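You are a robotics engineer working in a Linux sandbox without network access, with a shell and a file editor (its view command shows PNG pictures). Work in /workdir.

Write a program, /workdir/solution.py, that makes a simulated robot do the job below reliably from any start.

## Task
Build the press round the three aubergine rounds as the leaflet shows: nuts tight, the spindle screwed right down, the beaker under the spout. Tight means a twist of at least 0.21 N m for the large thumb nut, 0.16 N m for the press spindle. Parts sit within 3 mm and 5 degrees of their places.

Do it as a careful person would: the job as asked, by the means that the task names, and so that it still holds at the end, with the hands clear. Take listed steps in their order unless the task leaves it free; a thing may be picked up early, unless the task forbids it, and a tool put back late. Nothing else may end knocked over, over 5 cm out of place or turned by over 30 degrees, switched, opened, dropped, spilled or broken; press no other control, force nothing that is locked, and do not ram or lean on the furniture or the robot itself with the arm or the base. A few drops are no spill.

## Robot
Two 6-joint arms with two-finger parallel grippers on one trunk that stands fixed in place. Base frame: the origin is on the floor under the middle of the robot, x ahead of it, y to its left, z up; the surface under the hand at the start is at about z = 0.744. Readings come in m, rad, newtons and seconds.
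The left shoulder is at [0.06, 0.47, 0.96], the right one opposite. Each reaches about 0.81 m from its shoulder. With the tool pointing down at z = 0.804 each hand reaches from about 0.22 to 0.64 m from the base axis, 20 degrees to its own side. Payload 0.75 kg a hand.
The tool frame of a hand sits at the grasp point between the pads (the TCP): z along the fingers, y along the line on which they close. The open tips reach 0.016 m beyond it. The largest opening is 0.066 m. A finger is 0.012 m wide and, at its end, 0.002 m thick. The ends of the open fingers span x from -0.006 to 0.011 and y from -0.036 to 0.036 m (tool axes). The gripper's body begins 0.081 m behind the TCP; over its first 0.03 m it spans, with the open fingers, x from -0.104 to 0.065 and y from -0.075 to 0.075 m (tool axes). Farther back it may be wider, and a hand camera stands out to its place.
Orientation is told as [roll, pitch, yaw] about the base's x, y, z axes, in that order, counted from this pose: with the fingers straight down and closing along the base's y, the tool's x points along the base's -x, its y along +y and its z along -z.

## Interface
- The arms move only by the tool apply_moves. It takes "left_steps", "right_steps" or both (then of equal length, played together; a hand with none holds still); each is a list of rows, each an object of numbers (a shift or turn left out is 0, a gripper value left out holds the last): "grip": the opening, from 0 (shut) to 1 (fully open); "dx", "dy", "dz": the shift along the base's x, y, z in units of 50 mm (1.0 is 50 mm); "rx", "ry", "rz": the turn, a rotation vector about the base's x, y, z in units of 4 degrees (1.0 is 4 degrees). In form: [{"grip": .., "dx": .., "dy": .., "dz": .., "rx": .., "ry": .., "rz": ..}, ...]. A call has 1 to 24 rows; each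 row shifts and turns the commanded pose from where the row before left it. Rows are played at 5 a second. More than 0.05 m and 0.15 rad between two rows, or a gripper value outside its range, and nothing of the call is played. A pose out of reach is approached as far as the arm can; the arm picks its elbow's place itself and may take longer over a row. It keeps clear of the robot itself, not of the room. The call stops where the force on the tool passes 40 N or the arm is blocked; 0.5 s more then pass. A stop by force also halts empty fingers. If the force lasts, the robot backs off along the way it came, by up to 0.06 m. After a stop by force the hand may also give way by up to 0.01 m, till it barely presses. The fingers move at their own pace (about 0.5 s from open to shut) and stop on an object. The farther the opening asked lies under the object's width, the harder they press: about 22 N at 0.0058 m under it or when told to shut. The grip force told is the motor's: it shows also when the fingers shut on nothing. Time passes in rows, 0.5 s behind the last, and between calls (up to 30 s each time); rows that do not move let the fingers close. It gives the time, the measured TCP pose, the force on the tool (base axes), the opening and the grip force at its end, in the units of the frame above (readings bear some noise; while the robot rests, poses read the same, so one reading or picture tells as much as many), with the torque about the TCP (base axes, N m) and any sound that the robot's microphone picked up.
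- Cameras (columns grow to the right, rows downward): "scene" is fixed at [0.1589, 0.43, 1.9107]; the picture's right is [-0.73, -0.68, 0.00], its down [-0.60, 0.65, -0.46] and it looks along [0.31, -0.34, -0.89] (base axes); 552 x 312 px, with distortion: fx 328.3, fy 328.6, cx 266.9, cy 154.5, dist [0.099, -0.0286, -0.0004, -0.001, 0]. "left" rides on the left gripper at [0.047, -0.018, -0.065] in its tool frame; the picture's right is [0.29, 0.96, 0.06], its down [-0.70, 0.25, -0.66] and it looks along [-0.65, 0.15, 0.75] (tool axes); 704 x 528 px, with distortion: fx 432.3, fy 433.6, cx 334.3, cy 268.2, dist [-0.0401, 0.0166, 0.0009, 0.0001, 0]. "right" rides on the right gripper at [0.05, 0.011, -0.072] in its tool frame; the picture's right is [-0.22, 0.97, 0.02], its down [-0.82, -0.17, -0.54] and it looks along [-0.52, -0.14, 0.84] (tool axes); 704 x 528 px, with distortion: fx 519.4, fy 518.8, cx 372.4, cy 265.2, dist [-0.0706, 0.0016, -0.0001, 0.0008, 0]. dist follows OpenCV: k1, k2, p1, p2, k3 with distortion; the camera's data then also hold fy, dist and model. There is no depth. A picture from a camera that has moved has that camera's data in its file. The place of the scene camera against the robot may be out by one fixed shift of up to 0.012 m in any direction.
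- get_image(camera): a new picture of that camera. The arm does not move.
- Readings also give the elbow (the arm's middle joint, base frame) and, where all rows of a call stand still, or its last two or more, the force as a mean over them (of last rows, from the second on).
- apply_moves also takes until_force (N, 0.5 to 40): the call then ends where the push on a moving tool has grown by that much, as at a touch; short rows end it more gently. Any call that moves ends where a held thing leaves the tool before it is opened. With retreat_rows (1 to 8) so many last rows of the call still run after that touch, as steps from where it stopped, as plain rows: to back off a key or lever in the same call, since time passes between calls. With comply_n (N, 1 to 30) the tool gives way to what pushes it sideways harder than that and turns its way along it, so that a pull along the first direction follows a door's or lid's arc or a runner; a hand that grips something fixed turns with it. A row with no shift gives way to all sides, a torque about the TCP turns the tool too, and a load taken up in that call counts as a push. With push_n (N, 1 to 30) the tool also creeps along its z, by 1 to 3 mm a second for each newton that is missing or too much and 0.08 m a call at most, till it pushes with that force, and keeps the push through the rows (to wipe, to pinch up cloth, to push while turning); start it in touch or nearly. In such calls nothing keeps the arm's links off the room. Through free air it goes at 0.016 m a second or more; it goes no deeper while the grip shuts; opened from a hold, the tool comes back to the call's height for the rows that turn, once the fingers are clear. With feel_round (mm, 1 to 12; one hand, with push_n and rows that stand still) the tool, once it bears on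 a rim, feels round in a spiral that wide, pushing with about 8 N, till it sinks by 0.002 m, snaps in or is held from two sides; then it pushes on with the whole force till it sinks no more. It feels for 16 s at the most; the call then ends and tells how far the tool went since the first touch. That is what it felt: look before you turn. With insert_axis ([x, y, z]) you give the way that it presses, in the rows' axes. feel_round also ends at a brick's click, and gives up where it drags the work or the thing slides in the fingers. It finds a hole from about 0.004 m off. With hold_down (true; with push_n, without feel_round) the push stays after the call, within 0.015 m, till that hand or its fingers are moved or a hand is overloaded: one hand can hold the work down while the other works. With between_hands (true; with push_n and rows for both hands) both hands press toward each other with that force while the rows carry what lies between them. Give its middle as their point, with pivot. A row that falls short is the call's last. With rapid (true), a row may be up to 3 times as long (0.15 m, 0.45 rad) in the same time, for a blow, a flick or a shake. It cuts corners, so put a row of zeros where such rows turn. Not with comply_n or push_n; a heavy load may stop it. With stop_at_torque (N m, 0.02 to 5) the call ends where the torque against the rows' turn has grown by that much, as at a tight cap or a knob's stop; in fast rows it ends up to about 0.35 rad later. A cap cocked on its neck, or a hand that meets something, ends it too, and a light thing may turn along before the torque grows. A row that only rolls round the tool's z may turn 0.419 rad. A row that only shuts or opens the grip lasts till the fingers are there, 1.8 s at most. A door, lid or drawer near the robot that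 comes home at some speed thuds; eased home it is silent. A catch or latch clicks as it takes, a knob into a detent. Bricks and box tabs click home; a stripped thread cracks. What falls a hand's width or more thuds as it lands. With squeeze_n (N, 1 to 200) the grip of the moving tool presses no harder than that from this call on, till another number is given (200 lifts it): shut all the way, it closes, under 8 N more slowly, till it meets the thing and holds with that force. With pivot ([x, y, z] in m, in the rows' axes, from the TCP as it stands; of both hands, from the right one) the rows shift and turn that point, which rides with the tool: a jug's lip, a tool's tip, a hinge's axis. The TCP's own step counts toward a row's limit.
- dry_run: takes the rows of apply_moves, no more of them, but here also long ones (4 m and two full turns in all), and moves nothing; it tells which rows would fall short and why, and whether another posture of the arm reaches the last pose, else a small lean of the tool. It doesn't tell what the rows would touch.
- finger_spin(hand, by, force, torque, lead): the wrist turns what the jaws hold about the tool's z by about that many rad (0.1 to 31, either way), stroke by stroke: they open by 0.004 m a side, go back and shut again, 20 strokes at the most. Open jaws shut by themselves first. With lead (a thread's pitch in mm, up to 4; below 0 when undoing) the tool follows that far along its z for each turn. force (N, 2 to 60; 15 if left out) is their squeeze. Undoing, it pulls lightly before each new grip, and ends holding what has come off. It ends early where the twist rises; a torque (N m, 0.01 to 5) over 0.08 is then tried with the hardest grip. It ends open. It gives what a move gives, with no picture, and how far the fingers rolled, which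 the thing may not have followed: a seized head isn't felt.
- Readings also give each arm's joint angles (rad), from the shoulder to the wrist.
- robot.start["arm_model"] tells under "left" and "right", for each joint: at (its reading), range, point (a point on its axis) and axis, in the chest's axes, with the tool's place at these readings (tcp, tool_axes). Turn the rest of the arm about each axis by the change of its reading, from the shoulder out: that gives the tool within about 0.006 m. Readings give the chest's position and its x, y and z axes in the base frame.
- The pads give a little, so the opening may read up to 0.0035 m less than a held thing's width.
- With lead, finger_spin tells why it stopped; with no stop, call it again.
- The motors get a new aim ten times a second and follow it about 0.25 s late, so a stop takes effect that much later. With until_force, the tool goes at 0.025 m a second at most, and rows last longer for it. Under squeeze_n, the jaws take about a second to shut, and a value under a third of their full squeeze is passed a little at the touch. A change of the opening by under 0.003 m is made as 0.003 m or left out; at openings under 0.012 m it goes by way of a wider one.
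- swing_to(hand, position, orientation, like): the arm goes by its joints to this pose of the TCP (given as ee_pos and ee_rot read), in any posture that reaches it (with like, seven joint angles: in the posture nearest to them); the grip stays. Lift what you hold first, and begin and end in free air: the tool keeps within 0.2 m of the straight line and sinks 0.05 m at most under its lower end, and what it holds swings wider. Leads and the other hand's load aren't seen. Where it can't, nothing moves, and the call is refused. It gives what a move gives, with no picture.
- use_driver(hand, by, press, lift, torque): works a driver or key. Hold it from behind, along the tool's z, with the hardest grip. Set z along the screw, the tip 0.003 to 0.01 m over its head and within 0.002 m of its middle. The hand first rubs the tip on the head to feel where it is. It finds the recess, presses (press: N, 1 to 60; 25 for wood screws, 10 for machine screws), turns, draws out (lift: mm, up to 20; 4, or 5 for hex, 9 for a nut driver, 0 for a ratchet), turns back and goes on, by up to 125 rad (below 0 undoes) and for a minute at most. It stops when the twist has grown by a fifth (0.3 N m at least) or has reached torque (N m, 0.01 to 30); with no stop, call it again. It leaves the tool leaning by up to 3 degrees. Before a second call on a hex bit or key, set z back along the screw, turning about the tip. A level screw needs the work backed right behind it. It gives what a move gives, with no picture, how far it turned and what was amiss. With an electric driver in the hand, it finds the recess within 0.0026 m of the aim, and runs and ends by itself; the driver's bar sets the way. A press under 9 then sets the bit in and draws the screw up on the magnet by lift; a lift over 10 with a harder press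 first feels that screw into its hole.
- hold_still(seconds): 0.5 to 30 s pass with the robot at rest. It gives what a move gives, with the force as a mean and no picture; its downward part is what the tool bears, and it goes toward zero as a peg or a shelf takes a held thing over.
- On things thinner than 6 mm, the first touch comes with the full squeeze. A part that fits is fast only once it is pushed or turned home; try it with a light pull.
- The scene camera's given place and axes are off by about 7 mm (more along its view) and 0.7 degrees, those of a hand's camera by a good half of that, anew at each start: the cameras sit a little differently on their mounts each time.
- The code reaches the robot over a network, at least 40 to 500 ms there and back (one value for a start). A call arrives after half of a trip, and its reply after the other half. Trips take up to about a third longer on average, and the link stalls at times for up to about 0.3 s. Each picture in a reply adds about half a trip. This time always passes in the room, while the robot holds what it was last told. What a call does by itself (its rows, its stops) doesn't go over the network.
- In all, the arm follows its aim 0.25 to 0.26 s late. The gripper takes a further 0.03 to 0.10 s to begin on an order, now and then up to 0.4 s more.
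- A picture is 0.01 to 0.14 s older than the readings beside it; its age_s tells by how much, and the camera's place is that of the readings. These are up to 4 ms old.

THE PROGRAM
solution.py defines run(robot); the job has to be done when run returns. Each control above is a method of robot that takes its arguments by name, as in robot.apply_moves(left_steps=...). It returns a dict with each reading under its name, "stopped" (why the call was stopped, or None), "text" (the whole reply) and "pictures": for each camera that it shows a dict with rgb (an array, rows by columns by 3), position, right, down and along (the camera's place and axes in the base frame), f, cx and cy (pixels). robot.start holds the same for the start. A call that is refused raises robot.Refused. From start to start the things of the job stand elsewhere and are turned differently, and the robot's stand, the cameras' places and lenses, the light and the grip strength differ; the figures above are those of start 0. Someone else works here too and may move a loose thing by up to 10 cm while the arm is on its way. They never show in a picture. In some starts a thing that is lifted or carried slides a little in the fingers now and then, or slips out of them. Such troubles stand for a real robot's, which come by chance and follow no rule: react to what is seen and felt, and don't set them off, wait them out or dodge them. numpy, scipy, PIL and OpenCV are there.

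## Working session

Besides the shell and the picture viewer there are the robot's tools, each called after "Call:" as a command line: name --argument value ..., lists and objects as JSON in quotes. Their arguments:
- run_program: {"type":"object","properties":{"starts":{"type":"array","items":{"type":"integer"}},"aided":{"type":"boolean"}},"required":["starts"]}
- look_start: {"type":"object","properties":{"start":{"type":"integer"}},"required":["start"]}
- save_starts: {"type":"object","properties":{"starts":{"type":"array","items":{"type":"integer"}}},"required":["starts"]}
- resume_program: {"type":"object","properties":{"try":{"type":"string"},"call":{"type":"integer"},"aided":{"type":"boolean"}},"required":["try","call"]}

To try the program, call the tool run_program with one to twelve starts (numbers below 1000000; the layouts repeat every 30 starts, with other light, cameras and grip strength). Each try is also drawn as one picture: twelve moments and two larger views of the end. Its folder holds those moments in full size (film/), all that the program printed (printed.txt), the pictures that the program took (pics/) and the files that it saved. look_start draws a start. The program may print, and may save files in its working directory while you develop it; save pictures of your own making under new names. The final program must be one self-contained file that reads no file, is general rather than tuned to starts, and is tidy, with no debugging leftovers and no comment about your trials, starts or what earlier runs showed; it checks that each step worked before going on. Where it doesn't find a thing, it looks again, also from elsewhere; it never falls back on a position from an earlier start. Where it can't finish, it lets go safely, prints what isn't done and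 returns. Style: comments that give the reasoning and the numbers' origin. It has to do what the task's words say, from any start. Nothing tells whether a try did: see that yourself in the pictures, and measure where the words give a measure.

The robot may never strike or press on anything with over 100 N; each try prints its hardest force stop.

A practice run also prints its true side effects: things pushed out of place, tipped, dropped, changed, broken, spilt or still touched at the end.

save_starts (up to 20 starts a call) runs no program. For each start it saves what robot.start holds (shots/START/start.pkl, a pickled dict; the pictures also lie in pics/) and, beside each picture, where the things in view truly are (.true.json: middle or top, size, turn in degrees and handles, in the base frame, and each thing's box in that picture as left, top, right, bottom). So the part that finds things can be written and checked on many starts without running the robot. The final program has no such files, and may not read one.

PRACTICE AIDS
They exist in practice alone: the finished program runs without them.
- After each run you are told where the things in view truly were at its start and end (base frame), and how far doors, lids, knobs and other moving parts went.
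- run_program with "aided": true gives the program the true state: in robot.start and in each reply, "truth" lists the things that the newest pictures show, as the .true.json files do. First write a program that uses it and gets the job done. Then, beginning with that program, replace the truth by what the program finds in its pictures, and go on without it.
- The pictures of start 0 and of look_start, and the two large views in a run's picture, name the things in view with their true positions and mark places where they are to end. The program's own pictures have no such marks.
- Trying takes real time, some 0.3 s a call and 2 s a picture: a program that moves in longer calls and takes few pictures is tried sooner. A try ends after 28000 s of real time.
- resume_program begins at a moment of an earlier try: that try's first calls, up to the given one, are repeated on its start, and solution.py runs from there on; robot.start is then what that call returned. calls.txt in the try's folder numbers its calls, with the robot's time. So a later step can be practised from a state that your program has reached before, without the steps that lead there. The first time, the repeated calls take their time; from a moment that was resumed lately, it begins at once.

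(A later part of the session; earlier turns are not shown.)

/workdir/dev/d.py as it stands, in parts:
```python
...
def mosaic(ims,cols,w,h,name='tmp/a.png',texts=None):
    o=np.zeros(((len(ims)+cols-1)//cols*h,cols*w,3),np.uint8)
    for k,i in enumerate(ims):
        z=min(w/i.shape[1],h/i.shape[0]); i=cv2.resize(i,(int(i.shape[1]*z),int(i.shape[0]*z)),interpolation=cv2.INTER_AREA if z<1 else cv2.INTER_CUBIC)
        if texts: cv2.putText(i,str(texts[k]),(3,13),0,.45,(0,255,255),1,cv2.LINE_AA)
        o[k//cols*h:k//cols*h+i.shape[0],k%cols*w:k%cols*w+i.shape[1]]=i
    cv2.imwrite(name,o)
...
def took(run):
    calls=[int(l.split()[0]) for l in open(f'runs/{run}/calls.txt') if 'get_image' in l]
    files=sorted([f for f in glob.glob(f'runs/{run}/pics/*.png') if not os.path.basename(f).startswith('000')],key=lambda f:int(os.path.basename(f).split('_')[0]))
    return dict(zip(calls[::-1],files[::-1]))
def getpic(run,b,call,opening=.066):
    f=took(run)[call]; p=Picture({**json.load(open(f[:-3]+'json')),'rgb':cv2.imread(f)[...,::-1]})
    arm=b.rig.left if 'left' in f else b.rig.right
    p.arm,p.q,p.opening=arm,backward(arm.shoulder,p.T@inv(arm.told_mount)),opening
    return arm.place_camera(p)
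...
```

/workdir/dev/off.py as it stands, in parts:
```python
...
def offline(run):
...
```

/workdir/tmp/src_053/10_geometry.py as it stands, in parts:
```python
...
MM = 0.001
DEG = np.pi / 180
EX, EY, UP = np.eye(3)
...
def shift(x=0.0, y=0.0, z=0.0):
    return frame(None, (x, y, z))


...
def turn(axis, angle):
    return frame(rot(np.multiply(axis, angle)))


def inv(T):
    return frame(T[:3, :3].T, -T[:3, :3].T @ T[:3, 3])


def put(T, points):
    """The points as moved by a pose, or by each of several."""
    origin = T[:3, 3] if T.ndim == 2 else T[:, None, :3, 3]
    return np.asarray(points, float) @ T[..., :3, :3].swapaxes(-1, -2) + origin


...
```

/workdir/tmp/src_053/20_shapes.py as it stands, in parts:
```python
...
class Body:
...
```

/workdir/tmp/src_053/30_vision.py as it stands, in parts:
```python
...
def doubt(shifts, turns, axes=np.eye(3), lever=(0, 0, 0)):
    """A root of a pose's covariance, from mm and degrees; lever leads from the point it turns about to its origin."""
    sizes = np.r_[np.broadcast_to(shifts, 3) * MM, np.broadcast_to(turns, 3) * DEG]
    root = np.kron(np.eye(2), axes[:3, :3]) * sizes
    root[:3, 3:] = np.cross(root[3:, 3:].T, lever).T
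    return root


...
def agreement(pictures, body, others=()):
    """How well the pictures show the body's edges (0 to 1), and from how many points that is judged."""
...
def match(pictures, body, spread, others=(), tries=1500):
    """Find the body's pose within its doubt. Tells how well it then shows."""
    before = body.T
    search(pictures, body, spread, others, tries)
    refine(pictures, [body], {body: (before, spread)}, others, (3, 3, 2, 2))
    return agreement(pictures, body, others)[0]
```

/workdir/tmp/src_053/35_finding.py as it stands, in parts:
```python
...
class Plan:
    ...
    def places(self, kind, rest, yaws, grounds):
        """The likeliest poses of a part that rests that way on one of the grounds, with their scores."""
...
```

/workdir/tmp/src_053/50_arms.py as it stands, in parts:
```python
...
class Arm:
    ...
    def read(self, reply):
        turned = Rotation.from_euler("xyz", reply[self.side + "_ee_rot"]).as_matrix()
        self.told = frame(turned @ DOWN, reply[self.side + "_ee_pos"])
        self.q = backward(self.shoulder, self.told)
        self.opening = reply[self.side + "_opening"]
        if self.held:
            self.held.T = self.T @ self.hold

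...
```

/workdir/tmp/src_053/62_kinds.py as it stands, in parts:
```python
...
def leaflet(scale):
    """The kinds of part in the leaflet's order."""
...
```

```bash
cd /workdir; ls runs | tail -12; ls runs/054_start219; ls runs/054_start219/pics | wc -l; cat runs/054_start219/printed.txt; cat dev/off.py; cat dev/sheet.py; sed -n 1,140p src/62_kinds.py
```

```text
052_start212
052_start213
052_start214
052_start215
054_start216
054_start217
054_start218
054_start219
054_start220
054_start221
054_start222
054_start223
calls.txt
film
film.png
pics
printed.txt
solution.py
586
exec(open('dev/d.py').read())
from types import SimpleNamespace as NS
def offline(run):
    s=run.split('start')[1]
    b=Builder(Rig(NS(start=pickle.load(open(f'shots/{s}/start.pkl','rb')))))
    tk=took(run); cs=sorted(tk); f=tk[cs[0]]
    scene=Picture({**json.load(open(f[:-3]+'json')),'rgb':cv2.imread(f)[...,::-1]})
    def view_press(arm):
        ps=[getpic(run,b,c) for c in cs[1:15] if arm.side in tk[c]]; arm.find_mount(ps); return ps
    b.view_press=view_press
    print(b.calibrate(np.mean(list(red_ring(scene,BOARD_HEIGHT+.065)),0)),b.press.T[:3,3],b.press.shape.mm)
    return b,tk
# sheet.py run t0 t1 step cols
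exec(open('dev/d.py').read())
run,t0,t1,step,cols=sys.argv[1],*map(int,sys.argv[2:6])
T={int(l.split()[0]):float(l.split()[1]) for l in open(f'runs/{run}/calls.txt')}
P=[(c,f) for c,f in sorted(took(run).items()) if t0<=T[c]<=t1][::step]
w=1600//cols
mosaic([cv2.imread(f)[::-1,::-1].copy() for c,f in P],cols,w,w*3//4,texts=[f'{c} {T[c]:.0f}s {f.split("_")[-1][0]}' for c,f in P]); print(len(P))
# ---------------------------------------------------------------- the parts and the leaflet's steps

PAD = np.array([3.7, 0, 11.8]) * MM     # where the fingers bear, in the tool frame: 4 mm behind their ends
ROUND = 24                              # a round part is tried at so many turns
DRAG = 99                               # marks a pinch that can only drag: the pads hold just 0.07 N m about their line


class Grasp:
    def __init__(self, tool, width, cost):
        self.tool, self.width, self.cost = tool, width, cost

    def opening(self, spare):
        """An opening in whole mm that leaves so many mm on each side."""
        return min(round(self.width / MM + 2 * spare), 66)


class Kind:
    """A kind of part. Its origin is the middle of its underside as it sits in the press.

    spins, flips: it looks the same after one so-manyth of a turn about z, and upside down.
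    tilts: degrees about x and y by which it may also lie on the table.
    pinches: for each a point, the line of closing, the width there, and how much it is to be shunned.
    places: x, y, z and turn in the press. It comes in at the height `clear`, goes down `aside` off its place,
    meets a close fit at the height `entry`, and may be let go `drop` above its place.
    squeeze, weight: in N. pitch: of its thread. black: the height of a black knob on it.
    usual: so many of its ways to lie are looked for first; it rocks by so many degrees in them, and can be set
    down in those that are steady.
    """

    def __init__(self, name, shape, side, spins, flips, tilts, pinches, places, clear,
                 entry=None, aside=0, drop=0, squeeze=FULL_SQUEEZE, weight=0,
                 pitch=0, black=None, usual=1, rocks=0.5, steady=(0,)):
        self.name, self.shape, self.side, self.spins, self.pinches = name, shape, side, spins, pinches
        self.squeeze, self.pitch, self.usual, self.rocks = squeeze, pitch * shape.mm, usual, rocks
        self.weight = weight * (shape.mm / MM) ** 3
        self.points = skin(shape.corners, 7 * MM)
        corners = np.concatenate(shape.corners)
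        self.middle = UP * corners[:, 2].max() / 2
        self.radius = norm(corners - self.middle).max()
        ways_up = [np.eye(4), shift(*2 * self.middle) @ turn(EX, np.pi)][:1 + flips]
        self.likes = np.array([turn(UP, 2 * np.pi * k / spins) @ up for up in ways_up for k in range(spins)])
        self.rests = [self.lying(rot(np.multiply((*tilt, 0), DEG))) for tilt in [(0, 0), *tilts]]
        self.steady = [self.rests[k] for k in steady]
        self.places = [shift(*np.multiply(place[:3], shape.mm)) @ turn(UP, place[3] * DEG) for place in places]
        self.clear, self.aside, self.drop = clear * shape.mm, aside * shape.mm, drop * shape.mm
        self.entry = entry and entry * shape.mm
        self.black = black and UP * black * shape.mm

    def lying(self, R):
        """Its pose on the ground when turned that way, with its middle over the origin."""
        T = frame(R) @ shift(*-self.middle)
        return shift(z=-put(T, np.concatenate(self.shape.corners))[:, 2].min()) @ T

    def period(self, rest):
        """After what turn about the vertical it looks the same, lying that way."""
        if abs(rest[2, 2]) > 0.99:
            return 2 * np.pi / self.spins if self.spins < 8 else 0
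        return np.pi if len(self.likes) > self.spins else 2 * np.pi

    @cached_property
    def grasps(self):
        """Each pinch from every angle, with the camera to either side, that keeps the hand off the part."""
        grasps, widest = [], 105 if len(self.likes) > self.spins else 172.5
        for point, axis, width, cost in self.pinches:
            ahead = -UP if axis[2] == 0 else EX
            for angle, side in itertools.product(np.arange(-widest, widest + 1, 7.5) * DEG, (1, -1)):
                y, z = side * axis, rot(axis * angle) @ ahead
                R = np.c_[np.cross(y, z), y, z]
                grasp = Grasp(frame(R, np.multiply(point, self.shape.mm) - R @ PAD), width * self.shape.mm, cost)
                if not self.shape.holds(put(grasp.tool, np.concatenate(hand_points(grasp.opening(3))[:2]))).any():
                    grasps.append(grasp)
        return grasps

    @cached_property
    def too_low(self):
        """Which grasps would put the hand into the table, whichever steady way the part lies on it."""
        lying = np.concatenate([rest @ self.likes for rest in self.steady])
        return np.array([put(lying @ grasp.tool, hand_points(grasp.opening(5))[1])[..., 2].min(1).max() < 5 * MM
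                         for grasp in self.grasps])

    def misfit(self, T, goal):
        """By how many m and rad the part at T misses the goal."""
        turns = inv(goal) @ T @ self.likes
        cosine = turns[:, 2, 2] if self.spins >= 8 else (np.trace(turns, axis1=1, axis2=2) - 2) / 2
        return norm(put(T, self.middle) - put(goal, self.middle)), np.arccos(min(cosine.max(), 1))


def leaflet(scale):
    """The kinds of part in the leaflet's order."""
    def posts(z):
        return [(0, POST_Y, z, 0), (0, -POST_Y, z, 0)]

    def outward(degrees):
        return rot(UP * degrees * DEG)[:, 0]

    sleeve_top, stack_top, stave_top, bar_top = BLOCK_TOP + 50, FLOOR + 3 * 18, SLOT_BOTTOM + 100, POST_TOP + 16
    on_side = [(90, 0)]
    return [
        # Aubergine dents from 7 N on. It is held high up, or the fingertips would drag the round below.
        Kind("aubergine round", Shape(scale).cylinder(28.7, 0, 18, bevel=1.5, top=0.3).circle(27.5, 18),
             "right", ROUND, True, on_side, [((0, 0, 12), EY, 58, 0), ((0, 0, 9), UP, 18, 3)],
             [(0, 0, FLOOR + 18 * k, 0) for k in range(3)], clear=stack_top, squeeze=4),
        Kind("sleeve", Shape(scale, 1.5).cylinder(12.7, 0, 50).circle(8.8, 50).circle(8.8, 0, face=-1),
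             "right", ROUND, True, on_side, [((0, 0, 37), EY, 26, 0), ((0, 0, 25), EY, 26, 1), ((0, 0, 25), UP, 50, 2)],
             posts(BLOCK_TOP), clear=STUD_TOP + 10, entry=POST_TOP, drop=4, weight=1, usual=2),
        Kind("hoop", hoop_shape(scale), "right", 2, True, [(0, 10), (0, -10), (6, 0), (-6, 0)],
             [(56.7 * outward(a) + z * UP, outward(a), 4, z / 4 - 1) for a in range(-60, 61, 15) for z in (6, 8.5)]
             + [((0, 72, 8), EX, 30, DRAG)],
             [(0, 0, sleeve_top, 0)], clear=STUD_TOP + 18, entry=POST_TOP, drop=4, weight=1.6, rocks=4),
        Kind("stave", Shape(scale, 2).box((-5.9, 5.9), (-12.8, 12.8), (0, 100), bevel=0.7),
             "left", 2, True, [(90, 0), (0, 90)],
             [((0, 0, 88), EX, 12, 0), ((0, 0, 90), EY, 26, 0.3), ((0, 0, 62), EX, 12, 2), ((0, 0, 62), EY, 26, 2)],
             [(*46 * outward(a)[:2], SLOT_BOTTOM, a) for a in (45, 0, 90, 135, -45, 180, -90, -135)],
             clear=stave_top + 13, entry=FLOOR, aside=-3, drop=6, steady=(0, 2)),
        Kind("pressing plate", plate_shape(scale),
             "right", ROUND, False, [(130, 0), (180, 0)], [((0, 0, 31), EY, 23, 0), ((-27, 0, 6), UP, 11, 2)],
             [(0, 0, stack_top, 0)], clear=stave_top + 13, entry=stave_top),
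        Kind("crossbar", crossbar_shape(scale), "left", 2, True, [(0, 28), (0, -28), (0, 90)],
             [((0, y, 8.5), EX, 32, cost) for y, cost in ((0, 0), (12, 1.3), (20, 4), (45, DRAG), (80, DRAG))]
             + [((0, 0, 8), UP, 16, 2)],
             [(0, 0, POST_TOP, 0)], clear=STUD_TOP + 18, entry=STUD_TOP, drop=2, weight=2.7, usual=3, rocks=5),
        # The threads are M8 and M12. Their squeezes set how tight they get: see Handler.stroke.
        Kind("thumb nut", nut_shape(scale), "left", ROUND, False, [(90, 0), (180, 0), (22, 0), (45, 0), (67, 0)],
             [((0, 0, 10), EY, 30.5, 0), ((0, 0, 7.4), UP, 14.8, 2), ((3, 0, 12.5), EY, 30.5, 2),
              ((4.5, 0, 14.5), EY, 30.5, 5)],
             posts(bar_top), clear=STUD_TOP + 10, entry=STUD_TOP, drop=10, pitch=1.25, squeeze=22,
             usual=6, rocks=7, steady=(0, 1, 2)),
        Kind("spindle", spindle_shape(scale), "left", 8, False, [(91, 0), (76, 0), (62, 0), (106, 0), (180, 0)],
             [((0, 0, 65), EY, 40.4, 0), ((0, 0, 49), EY, 12, 2), ((0, 0, 24), EY, 11, 4), ((-14, 0, 66), UP, 14, 3)]
             + [(3 * outward(a) + z * UP, outward(a + 90), 11, cost)
                for a in (-15, 0, 15) for z, cost in ((25, 5), (13, 6.2), (4, DRAG))],
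             [(0, 0, bar_top - 35.7, 0)], clear=STUD_TOP + 5, entry=bar_top, drop=20, pitch=1.75, squeeze=14,
             black=66, usual=5, rocks=7, steady=(2,)),
        Kind("beaker", beaker_shape(scale),
             "right", ROUND, False, [(90, 0), (180, 0)], [((0, 0, 25), EY, 44, 0)],
             [(-90.5, 0, 5.4, 0)], clear=25, aside=-18, squeeze=10),
    ]


class Part(Body):
```

View /workdir/runs/054_start219/film.png

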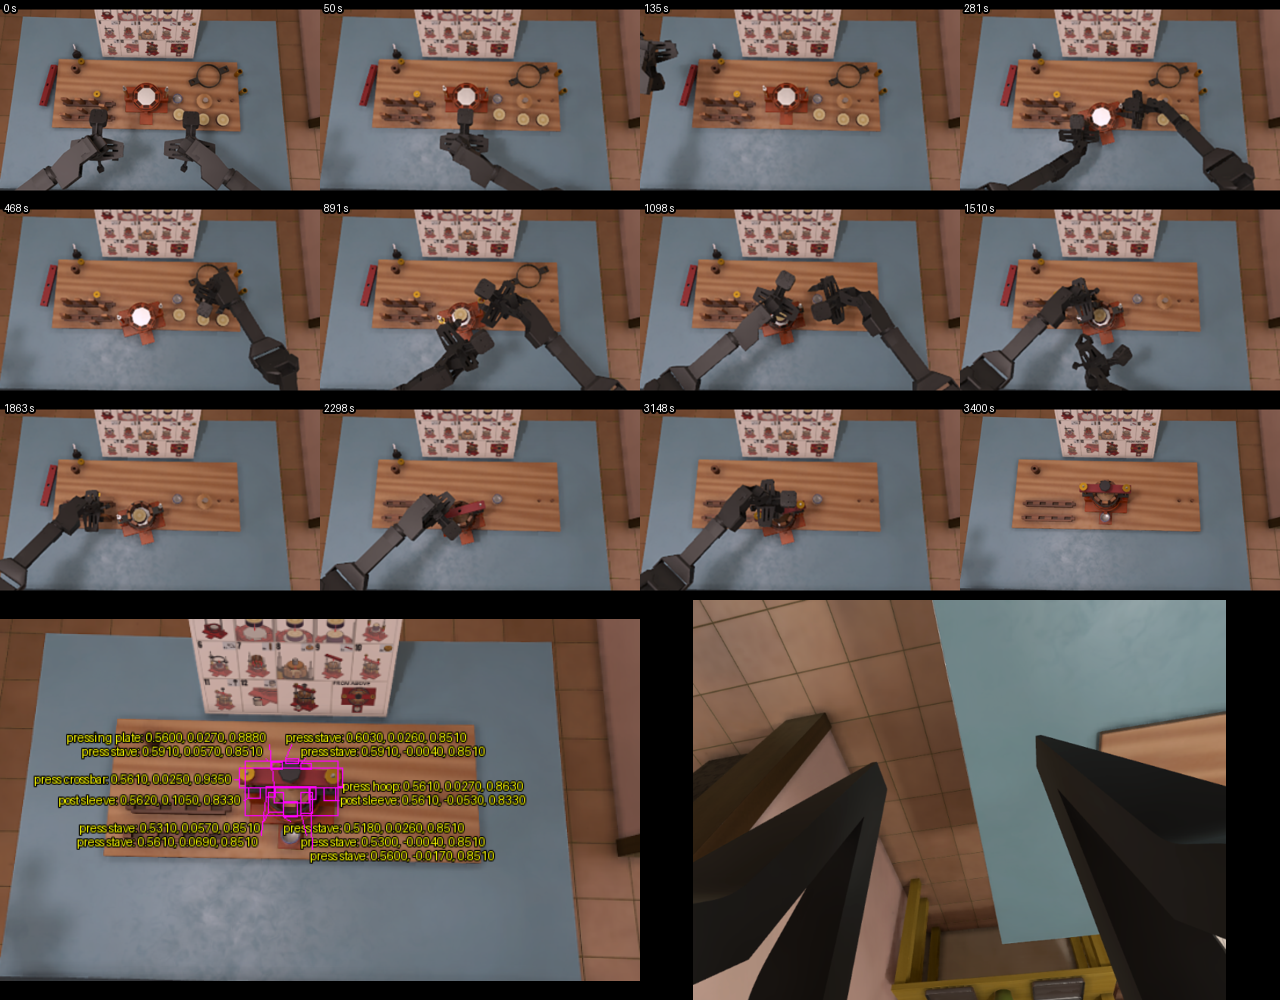

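```bash
cd /workdir && ls -t dev tmp | head -30; cat dev/d.py | head -80; grep -n "def register" -A25 src/70*; grep -n "def follow_part" -A25 src/70*; grep -n "^def match" -A45 src/3*; awk '{print $1,$2,$3}' runs/054_start219/calls.txt | sed -n '1,3p'
```

```text
tmp:
src_053
final_053.py
src_052
final_052.py
src_046
src_042
src_041
src_031
src_028
mem.txt
log.txt
trace.txt
truth.txt
t.py
final_045.py
e.py
o1
o0
wb.txt
wa.txt
c3.txt
w8b.txt
w8a.txt
o2
nuts.pkl
p0.txt
p1.txt
b.png
s1.txt
# dev: load all of src into this namespace, plus drawing and shape fitting helpers
import glob,pickle,json,sys,time,os
for _f in sorted(glob.glob('/workdir/src/*.py')): exec(compile(open(_f).read(),_f,'exec'))
np.set_printoptions(precision=4,suppress=True,linewidth=200)
os.system('rm -f tmp/a.png')
def toolpose(r,h): return frame(Rotation.from_euler('xyz',r[h+'_ee_rot']).as_matrix()@np.diag([-1.,1,-1]),r[h+'_ee_pos'])
def draw(pic,bodies,z=2,pad=30,others=(),flip=True,text=None):
    im=cv2.resize(pic.rgb[...,::-1],None,fx=z,fy=z,interpolation=cv2.INTER_CUBIC); us=[np.zeros((0,2))]
    im=(255*(im/255.)**.75).astype(np.uint8)
    for b in bodies:
        o=Outline(pic,b,[*bodies,*others]); us.append(o.pixels)
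        if not len(o.pixels): continue
        off,w=pic.nearest_edges(o.pixels,o.normals,3)
        for p,of,ww in zip(o.pixels,off,w): cv2.circle(im,tuple(np.round(((p+.5)*z-.5)*8).astype(int)),6,(0,255,0) if ww>0 and abs(of)<1 else (255,100,0),-1,cv2.LINE_AA,3)
    u=np.vstack(us)
    if pad and len(u):
        a=np.maximum(u.min(0)-pad,0).astype(int)*z; b=(u.max(0)+pad).astype(int)*z; im=im[a[1]:b[1],a[0]:b[0]]
    im=im[::-1,::-1].copy() if flip else im
    return im
def mosaic(ims,cols,w,h,name='tmp/a.png',texts=None):
    o=np.zeros(((len(ims)+cols-1)//cols*h,cols*w,3),np.uint8)
    for k,i in enumerate(ims):
        z=min(w/i.shape[1],h/i.shape[0]); i=cv2.resize(i,(int(i.shape[1]*z),int(i.shape[0]*z)),interpolation=cv2.INTER_AREA if z<1 else cv2.INTER_CUBIC)
        if texts: cv2.putText(i,str(texts[k]),(3,13),0,.45,(0,255,255),1,cv2.LINE_AA)
        o[k//cols*h:k//cols*h+i.shape[0],k%cols*w:k%cols*w+i.shape[1]]=i
    cv2.imwrite(name,o)
_count=Shape.count
def shapefit(build,par,views,reaches,fixed=(),sig=3.,quiet=False):
    """views: (picture, body, prior T, doubt, build args, others); shape parameters (mm) are shared"""
    from types import SimpleNamespace as NS
    names=[k for k in par if k not in fixed]; p0=dict(par); m=len(names)
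    for K in reaches:
        cache={}
        def shapes(args):
            if args not in cache:
                rec=[]; Shape.count=lambda s,l:(rec.append(_count(s,l)),rec[-1])[1]
                out=[build(NS(**par),*args)]
                for k in names:
                    it=iter(rec); Shape.count=lambda s,l:next(it)
                    out.append(build(NS(**{**par,k:par[k]+.01}),*args))
                Shape.count=_count; cache[args]=out
            return cache[args]
        H=np.eye(m)/sig**2; g=np.array([p0[k]-par[k] for k in names])/sig**2; back=[]; good=[]
        for pics,b,T0,sp,args,others in views:
            sh=shapes(args); b.shape=sh[0]; L=[]
            for pic in (pics if isinstance(pics,list) else [pics]):
                o=Outline(pic,b,others)
                if len(o.points)<5: continue
                eye=put(inv(b.T),pic.eye); P=put(b.T,sh[0].edges(eye)[0])
                from scipy.spatial import cKDTree
                idx=cKDTree(P).query(o.points)[1]
                off,w=pic.nearest_edges(o.pixels,o.normals,K); good.append(np.mean((w>0)&(abs(off)<1)))
                w=w*o.weight/(1+(off/(K*.4))**2)**2
                A=np.array([((pic.pixels(put(b.T,a.edges(eye)[0][idx]))-o.pixels)*o.normals).sum(1)/.01 for a in sh[1:]]).reshape(m,len(idx)).T
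                A[abs(A)>60]=0
                L.append((A,np.einsum('nkp,np->nk',pic.pixel_rates(o.points,b.T[:3,3]),o.normals),w,off))
            if not L: continue
            A,B,w,off=map(np.concatenate,zip(*L))
            S=np.linalg.inv(sp@sp.T); Hb=np.linalg.inv(B.T@(B*w[:,None])+S); gb=B.T@(w*off)+S@gap(T0,b.T); C=A.T@(B*w[:,None])
            H+=A.T@(A*w[:,None])-C@Hb@C.T; g+=A.T@(w*off)-C@Hb@gb; back.append((b,Hb,gb,C))
        x=np.linalg.solve(H,g) if m else np.zeros(0)
        for j,k in enumerate(names): par[k]+=x[j]
        for b,Hb,gb,C in back: b.T=nudged(b.T,Hb@(gb-C.T@x))
    if m and not quiet:
        sd=np.sqrt(np.diag(np.linalg.inv(H))); print(', '.join(f'{k}={par[k]:.2f}'+(f'(~{sd[j]:.1f})' if sd[j]>.25 else '') for j,k in enumerate(names)))
    return np.array(good)
def mkpic(d):
    T=d['T']; p=Picture(dict(rgb=cv2.imdecode(d['png'],1),f=d['focal'][0],fy=d['focal'][1],cx=d['centre'][0],cy=d['centre'][1],dist=d['dist'],right=T[:3,0],down=T[:3,1],along=T[:3,2],position=T[:3,3]))
    p.cover(fingers_shape(d['opening']),d['tool']); p.side=d['side']; return p
def survey(n,run='014'):
    S=pickle.load(open(f'runs/{run}_start{n}/survey.pkl','rb')); S['P']=[mkpic(d) for d in S['pics']]; return S
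def truth(n):
    out={}
    for f in glob.glob(f'shots/{n}/pics/*.true.json'):
        for t in json.load(open(f))['things']: out[(t['name'],tuple(t['centre']))]=t
    return list(out.values())
def ortho(P,z,x=(.35,.85),y=(-.5,.65),res=.0007):
    G=np.stack(np.meshgrid(np.arange(x[1],x[0],-res),np.arange(y[1],y[0],-res),[z],indexing='ij'),-1)[:,:,0]
    out=np.zeros((*G.shape[:2],3),np.uint8); best=np.zeros(G.shape[:2])
    for p in P:
123:    def register(self, pictures, slides=(1, 4)):
124-        """Fit the pictures to the press, which may have slid by so many mm on its board. Tells whether it shows."""
125-        others = self.around(self.press.T[:3, 3] + 0.1 * UP, 0.3)[2:]
126-        for slide in slides:
127-            seen, spread = Body(self.press.shape, self.press.T), doubt((slide, slide, 0.05), (0.01, 0.01, 0.4 * slide))
128-            search(pictures, seen, spread + doubt(0.7, 0.05), others, 1500 + 400 * slide)
129-            priors = {seen: (self.press.T, spread), **{picture: (picture.T, doubt(0.7, 0.15)) for picture in pictures}}
130-            refine(pictures, [seen], priors, others)
131-            note("press", gap(seen.T, self.press.T) * 1000, [agreement([p], seen, others)[0] for p in pictures], *[gap(p.T, priors[p][0]) * 1000 for p in pictures])
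132-            score, count = agreement(pictures, seen, others)
133-            note("press [count", count)
134-            # A few edges fit nearly anywhere, so it takes many to believe in a long slide.
135-            if score > 0.3 and (slide == 1 or count > 80):
136-                self.set_press(seen.T)
137-                return True
138-            for picture in pictures:
139-                picture.T = priors[picture][0]
140-        return False
141-
142-    def find_press(self, arm, slides):
143-        points = put(self.press.T, np.array([(*p, z) for p in ngon(6, 68) for z in (12, 74)]) * self.press.shape.mm)
144-        pictures = self.inspect(arm, points, [0.25, 0.25], 55 * DEG)
145-        if not self.register(pictures, slides):
146-            raise Mishap("the press is not to be seen")
147-        return pictures
148-
149:    def follow_part(self, pictures, part, spread, elsewhere=()):
150-        """Fit a part's pose. It has mostly stirred very little, but now and then a lot. Tells whether it shows."""
151-        others, before = self.around(part.middle), part.T
152-        guesses = [(before, 1, 0.55), (before, 3, 0.55), (before, 8, 0.3), *[(T, 6, 0.45) for T in elsewhere]]
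153-        # From close by, true parts score about 0.4 to 0.8, chance likenesses under 0.27.
154-        best, found = 0.27, None
155-        for guess, wider, enough in guesses:
156-            part.T = guess
157-            score = part.match(pictures, wider * spread, others, 600 + 1000 * wider) - 0.03 * np.log(wider)
158-            if score > best:
159-                best, found = score, part.T
160-            if best > enough:
161-                break
162-        part.T = before if found is None else found
163-        note("followed", part.kind.name, best, gap(part.T, before) * 1000, show=(pictures, [part, self.press], others))
164-        return found is not None
165-
166-    def locate(self, arm, part, then=None):
167-        """Look at a loose part from close by, on the way to the tool pose `then`."""
168-        self.park(arm.other)
169-        size, rocks = part.kind.radius, part.kind.rocks / 3
170-        pictures = self.inspect(arm, part.sample(), [0.19 + 0.6 * size, 0.13 + 0.8 * size], 62 * DEG, part, then)
171-        spread = doubt((2, 2, 0.7), (rocks, rocks, 3), lever=part.T[:3, 3] - part.middle)
172-        # Someone may have moved it between the two pictures.
173-        if not (self.follow_part(pictures, part, spread) and self.still_there(pictures[-1], part)):
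174-            raise Lost(part)
src/30_vision.py:251:def match(pictures, body, spread, others=(), tries=1500):
src/30_vision.py-252-    """Find the body's pose within its doubt. Tells how well it then shows."""
src/30_vision.py-253-    before = body.T
src/30_vision.py-254-    search(pictures, body, spread, others, tries)
src/30_vision.py-255-    refine(pictures, [body], {body: (before, spread)}, others, (3, 3, 2, 2))
src/30_vision.py-256-    return agreement(pictures, body, others)[0]
1 1.4 s
2 5.4 s
3 9.5 s
```

Call:
save_starts --starts '[219]'

```text
shots/219: start.pkl, pics/000_scene.true.json, pics/000_right.true.json, pics/000_left.true.json
```

```bash
cd /workdir && python dev/sheet.py 054_start219 640 1400 3 8
```

```text
28
```

View /workdir/tmp/a.png

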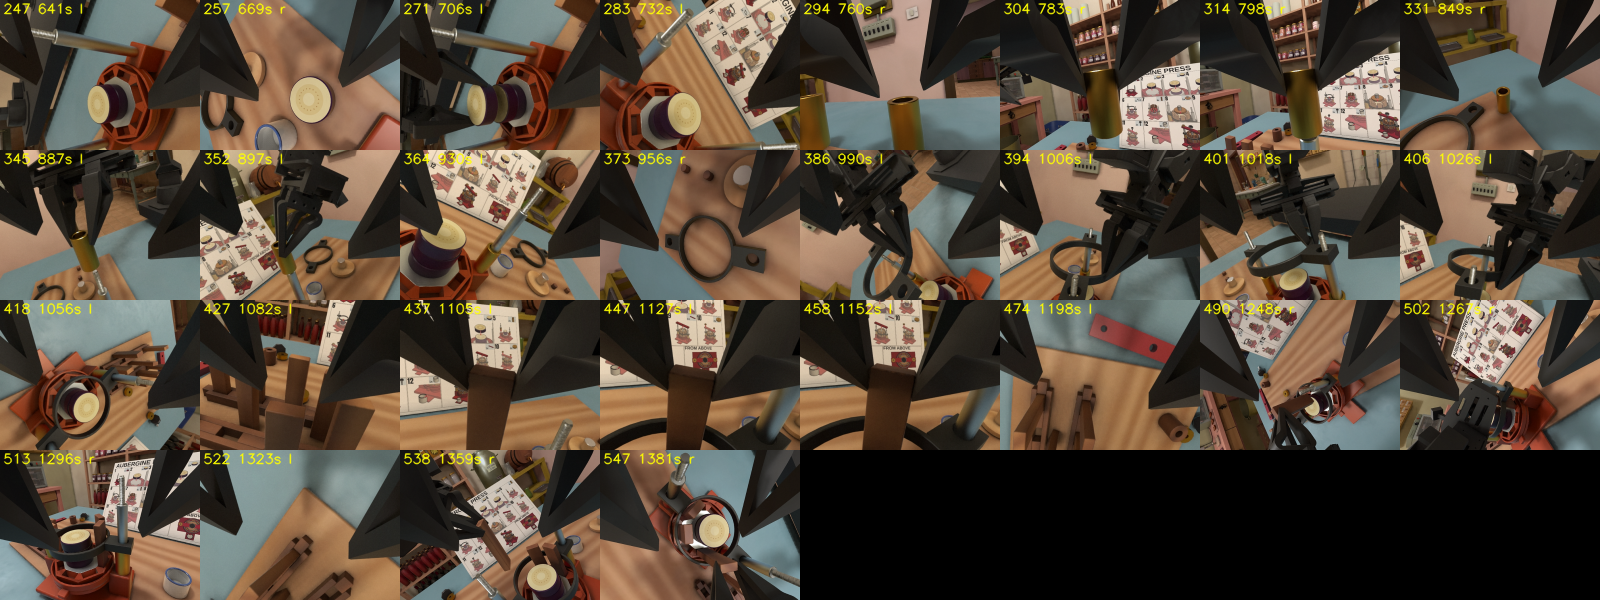

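```bash
cd /workdir && cat > tmp/m.py <<'E'
exec(open('dev/off.py').read())
run=sys.argv[1]
b,tk=offline(run)
T={int(l.split()[0]):float(l.split()[1]) for l in open(f'runs/{run}/calls.txt')}
K=leaflet(b.press.shape.mm/MM); rd=K[0]
c0,c1,st=map(int,sys.argv[2:5])
cs=[c for c in sorted(tk) if c0<=c<=c1 and 'scene' not in tk[c]][::st]
P=Body(b.press.shape,b.press.T@shift(-.09,.008)@turn(UP,8*DEG))
ps=[getpic(run,b,c) for c in sorted(tk) if c0-6<=c<=c0+2]
print(match(ps,P,doubt((10,12,1),(.3,.3,8)),(),9000),match(ps,P,doubt((2,2,1),(.3,.3,1)),(),3000),P.T[:3,3])
for c in cs:
    p=getpic(run,b,c)
    Q=Body(P.shape,P.T); R=Body(rd.shape,P.T@rd.places[2])
    try:
        if agreement([p],Q,())[1]<60: continue
        s=match([p],Q,doubt((2,2,1.5),(.4,.4,1)),[R],1200)
        if s<.3: continue
        R.T=Q.T@rd.places[2]
        s2=match([p],R,doubt((3,3,.05),.01),(),600)
        print(c,T[c],tk[c].split('_')[-1][0],round(s,2),round(s2,2),np.round(put(inv(Q.T),R.T[:3,3])[:2]*1000,1),flush=True)
    except Exception as e: pass
E
(OMP_NUM_THREADS=1 timeout 150 python tmp/m.py 054_start219 283 1000 1 > tmp/m1.txt 2>&1 &) ; sed -n '428,470p' runs/054_start219/calls.txt | cut -c1-220; sleep 45; cat tmp/m1.txt; sed -n 126,278p src/80_handling.py
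```

```text
428 1083.6 s apply_moves
429 1084.8 s apply_moves
430 1086.7 s apply_moves
431 1091.6 s apply_moves
432 1093.1 s apply_moves
433 1098.3 s apply_moves
434 1098.6 s get_image
435 1104.2 s apply_moves
436 1104.5 s get_image
437 1105.0 s get_image
438 1107.2 s apply_moves
439 1108.4 s apply_moves
440 1110.7 s apply_moves
441 1112.0 s apply_moves
442 1115.5 s apply_moves
443 1115.8 s get_image
444 1122.2 s apply_moves
445 1126.0 s apply_moves
446 1126.4 s get_image
447 1127.0 s get_image
448 1130.4 s apply_moves
449 1132.8 s apply_moves
450 1135.3 s apply_moves
451 1137.8 s apply_moves
452 1139.1 s apply_moves
453 1141.2 s apply_moves
454 1141.5 s get_image
455 1147.7 s apply_moves
456 1151.6 s apply_moves
457 1151.9 s get_image
458 1152.4 s get_image
459 1155.1 s apply_moves
460 1157.5 s apply_moves
461 1158.8 s apply_moves
462 1160.5 s apply_moves
463 1162.4 s apply_moves
464 1168.2 s apply_moves
465 1169.4 s apply_moves
466 1171.8 s apply_moves
467 1172.2 s get_image
468 1177.6 s apply_moves
469 1178.0 s get_image
470 1189.1 s apply_moves
mount [np.float64(0.5944574424032886), np.float64(0.5958533587906121), np.float64(0.595496102330186), np.float64(0.59630150217061), np.float64(0.519109841775393), np.float64(0.44476924145983204), np.float64(0.21311308882207478), np.float64(0.21311357683370002), np.float64(0.16748504836329758)] [ -2.4012  -2.3398 -12.479 ]
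mount [np.float64(0.5740579208384214), np.float64(0.685627777323502), np.float64(0.6861215057742204), np.float64(0.6861210128339125), np.float64(0.6856270754032182), np.float64(0.6861205903972349), np.float64(0.6861212199941148), np.float64(0.34268980502881297), np.float64(0.3439265753450471)] [ 3.4184  0.3377 -4.0037]
calibrated 0.9306761303541564 [0.5914 0.6065 0.6159 0.5844 0.5827 0.5949 0.609  0.623  0.6424 0.6465 0.5986 0.6307 0.6581 0.6633] [0.5564 0.0268 0.7515]
calibrated 0.930596338451883 [0.5918 0.6062 0.6175 0.5848 0.581  0.5949 0.6079 0.6234 0.6414 0.6468 0.6001 0.6321 0.6575 0.6632] [0.5564 0.0268 0.7515]
calibrated 0.9305601896999471 [0.5918 0.6061 0.6175 0.5842 0.5812 0.5948 0.6092 0.6232 0.6414 0.6464 0.6001 0.6321 0.6571 0.6632] [0.5564 0.0268 0.7515]
True [0.5564 0.0268 0.7515] 0.0009305601896999471
0.4607546229291316 0.4679155540124507 [0.4706 0.044  0.7519]
283 731.8 l 0.64 0.62 [0.2 0.8]
301 778.8 l 0.54 0.37 [0.3 0.7]
303 782.4 l 0.45 0.15 [0. 0.]
311 793.6 l 0.54 0.4 [0.2 0.9]
313 798.0 l 0.54 0.64 [0.3 0.8]
325 832.2 l 0.52 0.43 [ 0.1 -0.1]
327 837.5 l 0.54 0.65 [0.6 0.6]
347 890.9 l 0.44 0.15 [-0.  0.]
348 891.5 r 0.45 0.15 [0. 0.]
355 906.8 l 0.63 0.62 [0.3 0.9]
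356 907.4 r 0.38 0.75 [0.6 1.4]
364 930.4 l 0.58 0.55 [0.4 0.9]
367 938.1 l 0.62 0.55 [0.  0.9]
371 949.4 r 0.67 0.48 [-0.2  0.8]
384 984.8 l 0.39 0.15 [0. 0.]
386 990.0 l 0.56 0.52 [0.2 0.4]
387 990.5 r 0.47 0.33 [-0.2  1.9]
392 1000.3 l 0.41 0.37 [0.2 0.9]
394 1006.1 l 0.34 0.11 [-0.4 -0.8]
395 1006.7 r 0.43 0.15 [0.4 1. ]
400 1017.4 l 0.45 0.62 [0.2 0.9]
401 1017.9 l 0.44 0.62 [0.2 0.9]
402 1018.5 r 0.36 0.37 [0.4 1. ]
404 1021.8 l 0.43 0.6 [0.2 0.9]
406 1025.6 l 0.34 0.35 [0. 2.]
407 1026.1 r 0.45 0.29 [0.8 1.1]
416 1049.5 l 0.46 0.45 [0.3 0.7]
418 1055.8 l 0.5 0.6 [0.2 0.9]
434 1098.6 r 0.58 0.51 [0.2 1. ]
436 1104.5 r 0.45 0.59 [0.5 0.9]
443 1115.8 r 0.49 0.53 [0.9 1.1]
446 1126.4 r 0.43 0.21 [-0.1  1.9]
454 1141.5 r 0.5 0.13 [-5.2 -0.5]
457 1151.9 r 0.49 0.52 [-2.2  4.9]
467 1172.2 r 0.47 0.67 [-2.9  4.7]
469 1178.0 r 0.49 0.17 [-3.3  5.4]
490 1247.7 r 0.46 0.42 [-3.   4.8]
492 1251.8 r 0.49 0.62 [-2.8  5. ]
502 1267.1 r 0.38 0.17 [-2.1  3.9]
504 1271.9 r 0.41 0.3 [-4.   5.3]
513 1296.5 r 0.49 0.61 [-2.7  5. ]
515 1301.7 r 0.41 0.63 [-2.9  4.9]
536 1353.5 r 0.45 0.66 [-2.8  4.7]
538 1358.8 r 0.4 0.68 [-2.8  4.8]
544 1370.1 r 0.48 0.63 [-2.9  4.7]
547 1381.1 r 0.4 0.68 [-2.8  4.5]
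558 1404.2 r 0.44 0.68 [-2.9  4.7]
561 1412.2 r 0.41 0.67 [-2.8  4.6]
570 1432.2 r 0.42 0.67 [-2.9  4.5]
572 1438.2 r 0.48 0.65 [-3.   4.8]
590 1481.0 r 0.45 0.71 [-2.9  5.3]
592 1486.7 r 0.58 0.25 [ 7.9 -2.3]
600 1504.4 r 0.37 0.65 [-3.   4.7]
603 1512.1 r 0.48 0.67 [-2.7  4.6]
611 1528.2 r 0.39 0.66 [-2.8  4.7]
613 1532.7 r 0.37 0.62 [-2.8  4.2]
633 1590.6 r 0.48 0.52 [-2.6  5.2]
635 1594.8 r 0.38 0.54 [-3.1  4.9]
642 1605.0 r 0.45 0.52 [-3.  5.]
644 1610.0 r 0.4 0.42 [-2.2  4.8]
654 1631.6 r 0.45 0.2 [-1.2  4.4]
656 1637.3 r 0.38 0.61 [-3.1  4.7]
661 1650.5 l 0.42 0.15 [0. 0.]
685 1708.3 r 0.42 0.28 [-1.3  4. ]
687 1714.0 r 0.43 0.58 [-3.   4.9]
696 1735.7 r 0.49 0.4 [-2.3  4.7]
698 1739.3 r 0.39 0.6 [-2.9  4.9]
702 1750.8 l 0.31 0.14 [1.8 1. ]
705 1758.2 l 0.48 0.15 [-0.  0.]
720 1795.2 r 0.45 0.34 [-3.1  4.8]
727 1805.3 r 0.41 0.06 [-2.6  0.4]
730 1815.0 r 0.38 0.29 [-2.3  5.4]
739 1833.8 r 0.45 0.33 [-2.6  5.2]
741 1837.8 r 0.43 0.2 [5.7 5.7]
768 1896.1 r 0.41 0.26 [-2.5  4.5]
770 1902.0 r 0.38 0.35 [-3.   5.1]
779 1922.2 r 0.43 0.2 [ 1.7 -2.6]
781 1927.8 r 0.43 0.21 [-0.2  9.2]
786 1942.0 r 0.57 0.15 [0. 0.]
802 1979.2 r 0.39 0.02 [1.5 2.1]
828 2025.4 l 0.33 0.11 [ 1.8 12. ]
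845 2066.2 r 0.56 0.11 [1.1 2.7]
847 2071.2 r 0.3 0.12 [3.1 3.4]
893 2177.0 r 0.39 0.15 [0. 0.]
895 2182.3 r 0.33 0.15 [0. 0.]
907 2205.4 r 0.36 0.16 [3.5 3.7]
        if not seen:
            raise Mishap(f"the {part.kind.name} is not seen in the fingers")

    def best_turn(self, arm, goal, rise):
        """Of the poses that are as good as the goal, the one that the hand can best bring the part to."""
        goals = goal @ arm.held.kind.likes
        opening = min(round(arm.opening / MM) + 5, 66)
        cost = strain(arm, goals @ inv(arm.hold), opening, self.heights(arm.held), rise, give=0.045)
        return cost.min(), arm.held.kind.likes[cost.argmin()]

    def release(self, arm, spare=3.5 * MM):
        arm.grip(arm.opening + 2 * spare)
        part, arm.held = arm.held, None
        arm.go(shift(*25 * MM * way_out(arm.T)) @ arm.T, 0.008)
        return part

    def let_go(self, arm):
        """Lower the held part onto whatever is under it, and open the fingers."""
        heights, cloud = self.heights(arm.held), arm.clouds(arm.q[None])[0]
        free = (cloud[:, 2] - heights.map[heights.cells(cloud)]).min()
        down = arm.line(shift(z=-max(free, 0)) @ arm.T, 0.008)
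        arm.follow([arm.q, *itertools.takewhile(lambda q: leeway(q) > -0.1, down)], touching=True)
        self.release(arm)

    def set_down(self, arm, spot):
        goal = spot @ self.best_turn(arm, spot, 0.025)[1]
        self.move(arm, shift(z=0.03) @ goal @ inv(arm.hold))
        self.measure(arm, at_press=False)
        self.park(arm.other)
        self.go(arm, shift(z=6 * MM) @ goal @ inv(arm.hold))
        self.go(arm, shift(z=-0.7 * MM) @ goal @ inv(arm.hold), 0.003, touching=True)
        self.release(arm, 6 * MM)

    def insert(self, arm, place):
        """Bring the held part into its place in the press, and let go of it."""
        kind = arm.held.kind
        clear = kind.clear - place[2, 3]
        low = kind.entry - place[2, 3] + 4 * MM if kind.entry else 3.3 * MM

        def tool(height, aside=0.0):
            return self.press.T @ place @ shift(aside, 0, height) @ like @ inv(arm.hold)

        # If it turns out to have slid far in the fingers, the way down is planned and measured anew.
        for _ in range(3):
            cost, like = self.best_turn(arm, self.press.T @ place @ shift(z=kind.drop), clear - kind.drop)
            note("turn", cost)
            if cost > HOPELESS:
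                raise Mishap(f"the {kind.name} sits badly in the fingers")
            planned = tool(clear, kind.aside)
            self.move(arm, planned)
            self.measure(arm)
            ends = np.array([tool(clear, kind.aside), tool(kind.drop)])
            slid = (abs(gap(ends[0], planned)) > np.repeat([8 * MM, 6 * DEG], 3)).any()
            if not slid and leeway(arm.joints(ends)).min() > -0.08:
                break
        else:
            raise Mishap(f"the {kind.name} keeps sliding in the fingers")
        self.hover(arm, tool(clear, kind.aside))
        self.go(arm, tool(low, kind.aside), 0.016)
        for _ in range(3):
            if kind.entry:
                self.peck(arm, lambda height: tool(low - 4 * MM + height), measured=clear - low < 0.012)
            if self.lower(arm, tool):
                return self.release(arm)
            # One of two holes may have caught, so that the part has tipped in the fingers. It jams unless it is
            # levelled as it is lifted.
            self.go(arm, arm.T, touching=True)
            self.measure(arm)
        raise Mishap(f"the {kind.name} does not go down")

    def lower(self, arm, tool):
        """Lower the held part to where it may be let go. Tells whether it got there: the hand lands within 7 mm."""
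        drop = arm.held.kind.drop
        # A part that nothing guides is set down anew till the hand has landed true.
        for true_enough in (0.9, 1, 1.1, 1.3, 1.5):
            if not drop:
                self.hover(arm, tool(3.3 * MM), 1.3 * MM)
            self.go(arm, tool(drop - 0.5 * MM), 0.01, touching=True)
            note("placed", gap(arm.T, tool(drop)) * 1000)
            if drop or norm(gap(arm.T, tool(0))[:2]) < true_enough * MM:
                break
        return gap(arm.T, tool(drop))[2] < 12 * MM

    def peck(self, arm, tool, measured):
        """Dab the part down till it goes into its fit. tool gives the pose that holds it so high above the mouth.

        Each dab lands a little off at random; where it was held up, the fit can't be, and the next goes
        where it is now likeliest. Dabs turn the part in the fingers, so it is measured anew after a few.
        """
        grid = np.moveaxis(np.mgrid[-4:4.1:0.2, -4:4.1:0.2], 0, -1) * MM
        belief = (1 + (norm(grid) / MM) ** 2) ** -2
        for attempt in range(5):
            if attempt or not measured:
                self.hover(arm, tool(4 * MM), 2.5 * MM)
                self.measure(arm)
            self.hover(arm, tool(4 * MM), 2.5 * MM)
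            mouth, drift = tool(0), np.zeros(2)
            for _ in range(4):
                chance = cv2.GaussianBlur(belief, (0, 0), 3)
                aim = grid[np.unravel_index(chance.argmax(), chance.shape)]
                poses = [shift(*aim - drift, z * MM) @ mouth for z in (4, 4, 2, 0.5, -1, -3, -5, -5)]
                if not arm.follow(list(arm.joints(np.array(poses))), touching=True):
                    raise Mishap(f"the {arm.side} arm was stopped")
                landed = put(arm.T @ arm.hold, np.zeros(3)) - put(mouth @ arm.hold, np.zeros(3))
                note("peck", aim * 1000, landed * 1000, self.rig.reply[arm.side + "_contact_force"])
                if landed[2] < -3 * MM:
                    return
                belief *= 1 - 0.85 * np.exp(-(norm(grid - landed[:2]) / (0.6 * MM)) ** 2)
                drift += 0.35 * np.clip(landed[:2] - aim, -2 * MM, 2 * MM)
        raise Mishap(f"the {arm.held.kind.name} does not go in")

    def screw(self, part):
        """Turn a part down its thread, stroke by stroke. Tells whether it came tight."""
        kind, seat = part.kind, self.press.T @ part.place
        cost, arm, poses = best_stroke(self.rig.arms, kind, seat, self.heights(part))
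        if cost > HOPELESS:
            raise Mishap(f"no hand can turn the {kind.name}")
        advance, width = kind.pitch * (len(poses) - 1) / 48, kind.pinches[0][2] * kind.shape.mm
        heights = np.maximum(np.arange(max(part.T[2, 3] - seat[2, 3], 0), -1.5 * kind.pitch, -advance), 0)
        note("strokes", arm.side, cost, len(poses), poses[0, :3, 2], heights[0] * 1000)
        self.park(arm.other)
        arm.grip(width + 10 * MM)
        self.move(arm, shift(z=heights[0] + 0.02) @ poses[0])
        for height in heights:
            self.hover(arm, shift(z=height + 0.5 * MM) @ poses[0], 2.2 * MM)
            part.T = shift(z=height) @ seat
            note("stroke", height * 1000)
            path = arm.joints(shift(z=max(height - advance - 0.5 * MM, -0.3 * MM)) @ poses[1:])
            try:
                if self.stroke(arm, kind, width, path, near_seat=height - advance < kind.pitch / 2):
                    return True
            finally:
                arm.grip(width + 10 * MM)
            arm.follow(eased(arm.q, arm.joints(shift(z=height + 0.5 * MM) @ poses[-2::-1])))
        return False

    def stroke(self, arm, kind, width, path, near_seat):
        """Grip a part and turn it along the path. Tells whether it came tight.

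        The fingers serve as a torque limiter. Only when the part stands fast can its corners prise them apart,
        which takes the squeeze times the length of a flat, and friction on top: over 0.25 N m for both threads.
        Near the seat they are read every 15 degrees; past a corner they would walk off and rock the press.
        """
        arm.grip(0, kind.squeeze)
        flats = WIDEST
        for piece in np.split(path, len(path) // 2 if near_seat else 1):
            flats = min(flats, arm.opening)
            if flats < width - 5 * MM or not arm.follow([*piece, piece[-1]], touching=True):
                raise Mishap(f"the {kind.name} does not turn in the fingers")
            note("turned", gap(arm.T, arm.true_pose(piece[-1])) * 1000, self.rig.reply[arm.side + "_torque"][2], arm.opening * 1000, self.rig.reply[arm.side + "_grip_force"])
            if near_seat and arm.opening > flats + 0.7 * MM:
                return True
        return False
```

```bash
cd /workdir && python - <<'E'
exec(open('dev/d.py').read())
tk=took('054_start219')
cs=[434,436,443,446,454,457]
mosaic([cv2.imread(tk[c])[::-1,::-1].copy() for c in cs],3,600,450,texts=cs)
E
grep -l "peck" runs/*/printed.txt runs/*/log* 2>/dev/null | wc -l; ls runs/046_start*/ | head -20; cat dev/lg.sh
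```

```text
96
runs/046_start163/:
calls.txt
cp_00.pkl
cp_01.pkl
cp_02.pkl
cp_03.pkl
cp_04.pkl
cp_05.pkl
cp_06.pkl
cp_07.pkl
cp_08.pkl
cp_09.pkl
cp_10.pkl
cp_11.pkl
cp_12.pkl
cp_13.pkl
cp_14.pkl
cp_15.pkl
cp_16.pkl
cp_17.pkl
#!/bin/bash
# lg.sh run start [from to] [exclude-regex]
awk -v a=${3:-0} -v b=${4:-99999} '$1+0>=a && $1+0<=b' /workdir/runs/$1_start$2/log.txt | sed -E 's/ +/ /g; s/\[ /[/g; s/ \]/]/g; s/^([0-9]+) [0-9]+s/\1/; s/ v[0-9]+.jpg//' | grep -vE "${5:- press \[|CHECKP|glance|at grasp}" | cut -c1-${W:-130}
```

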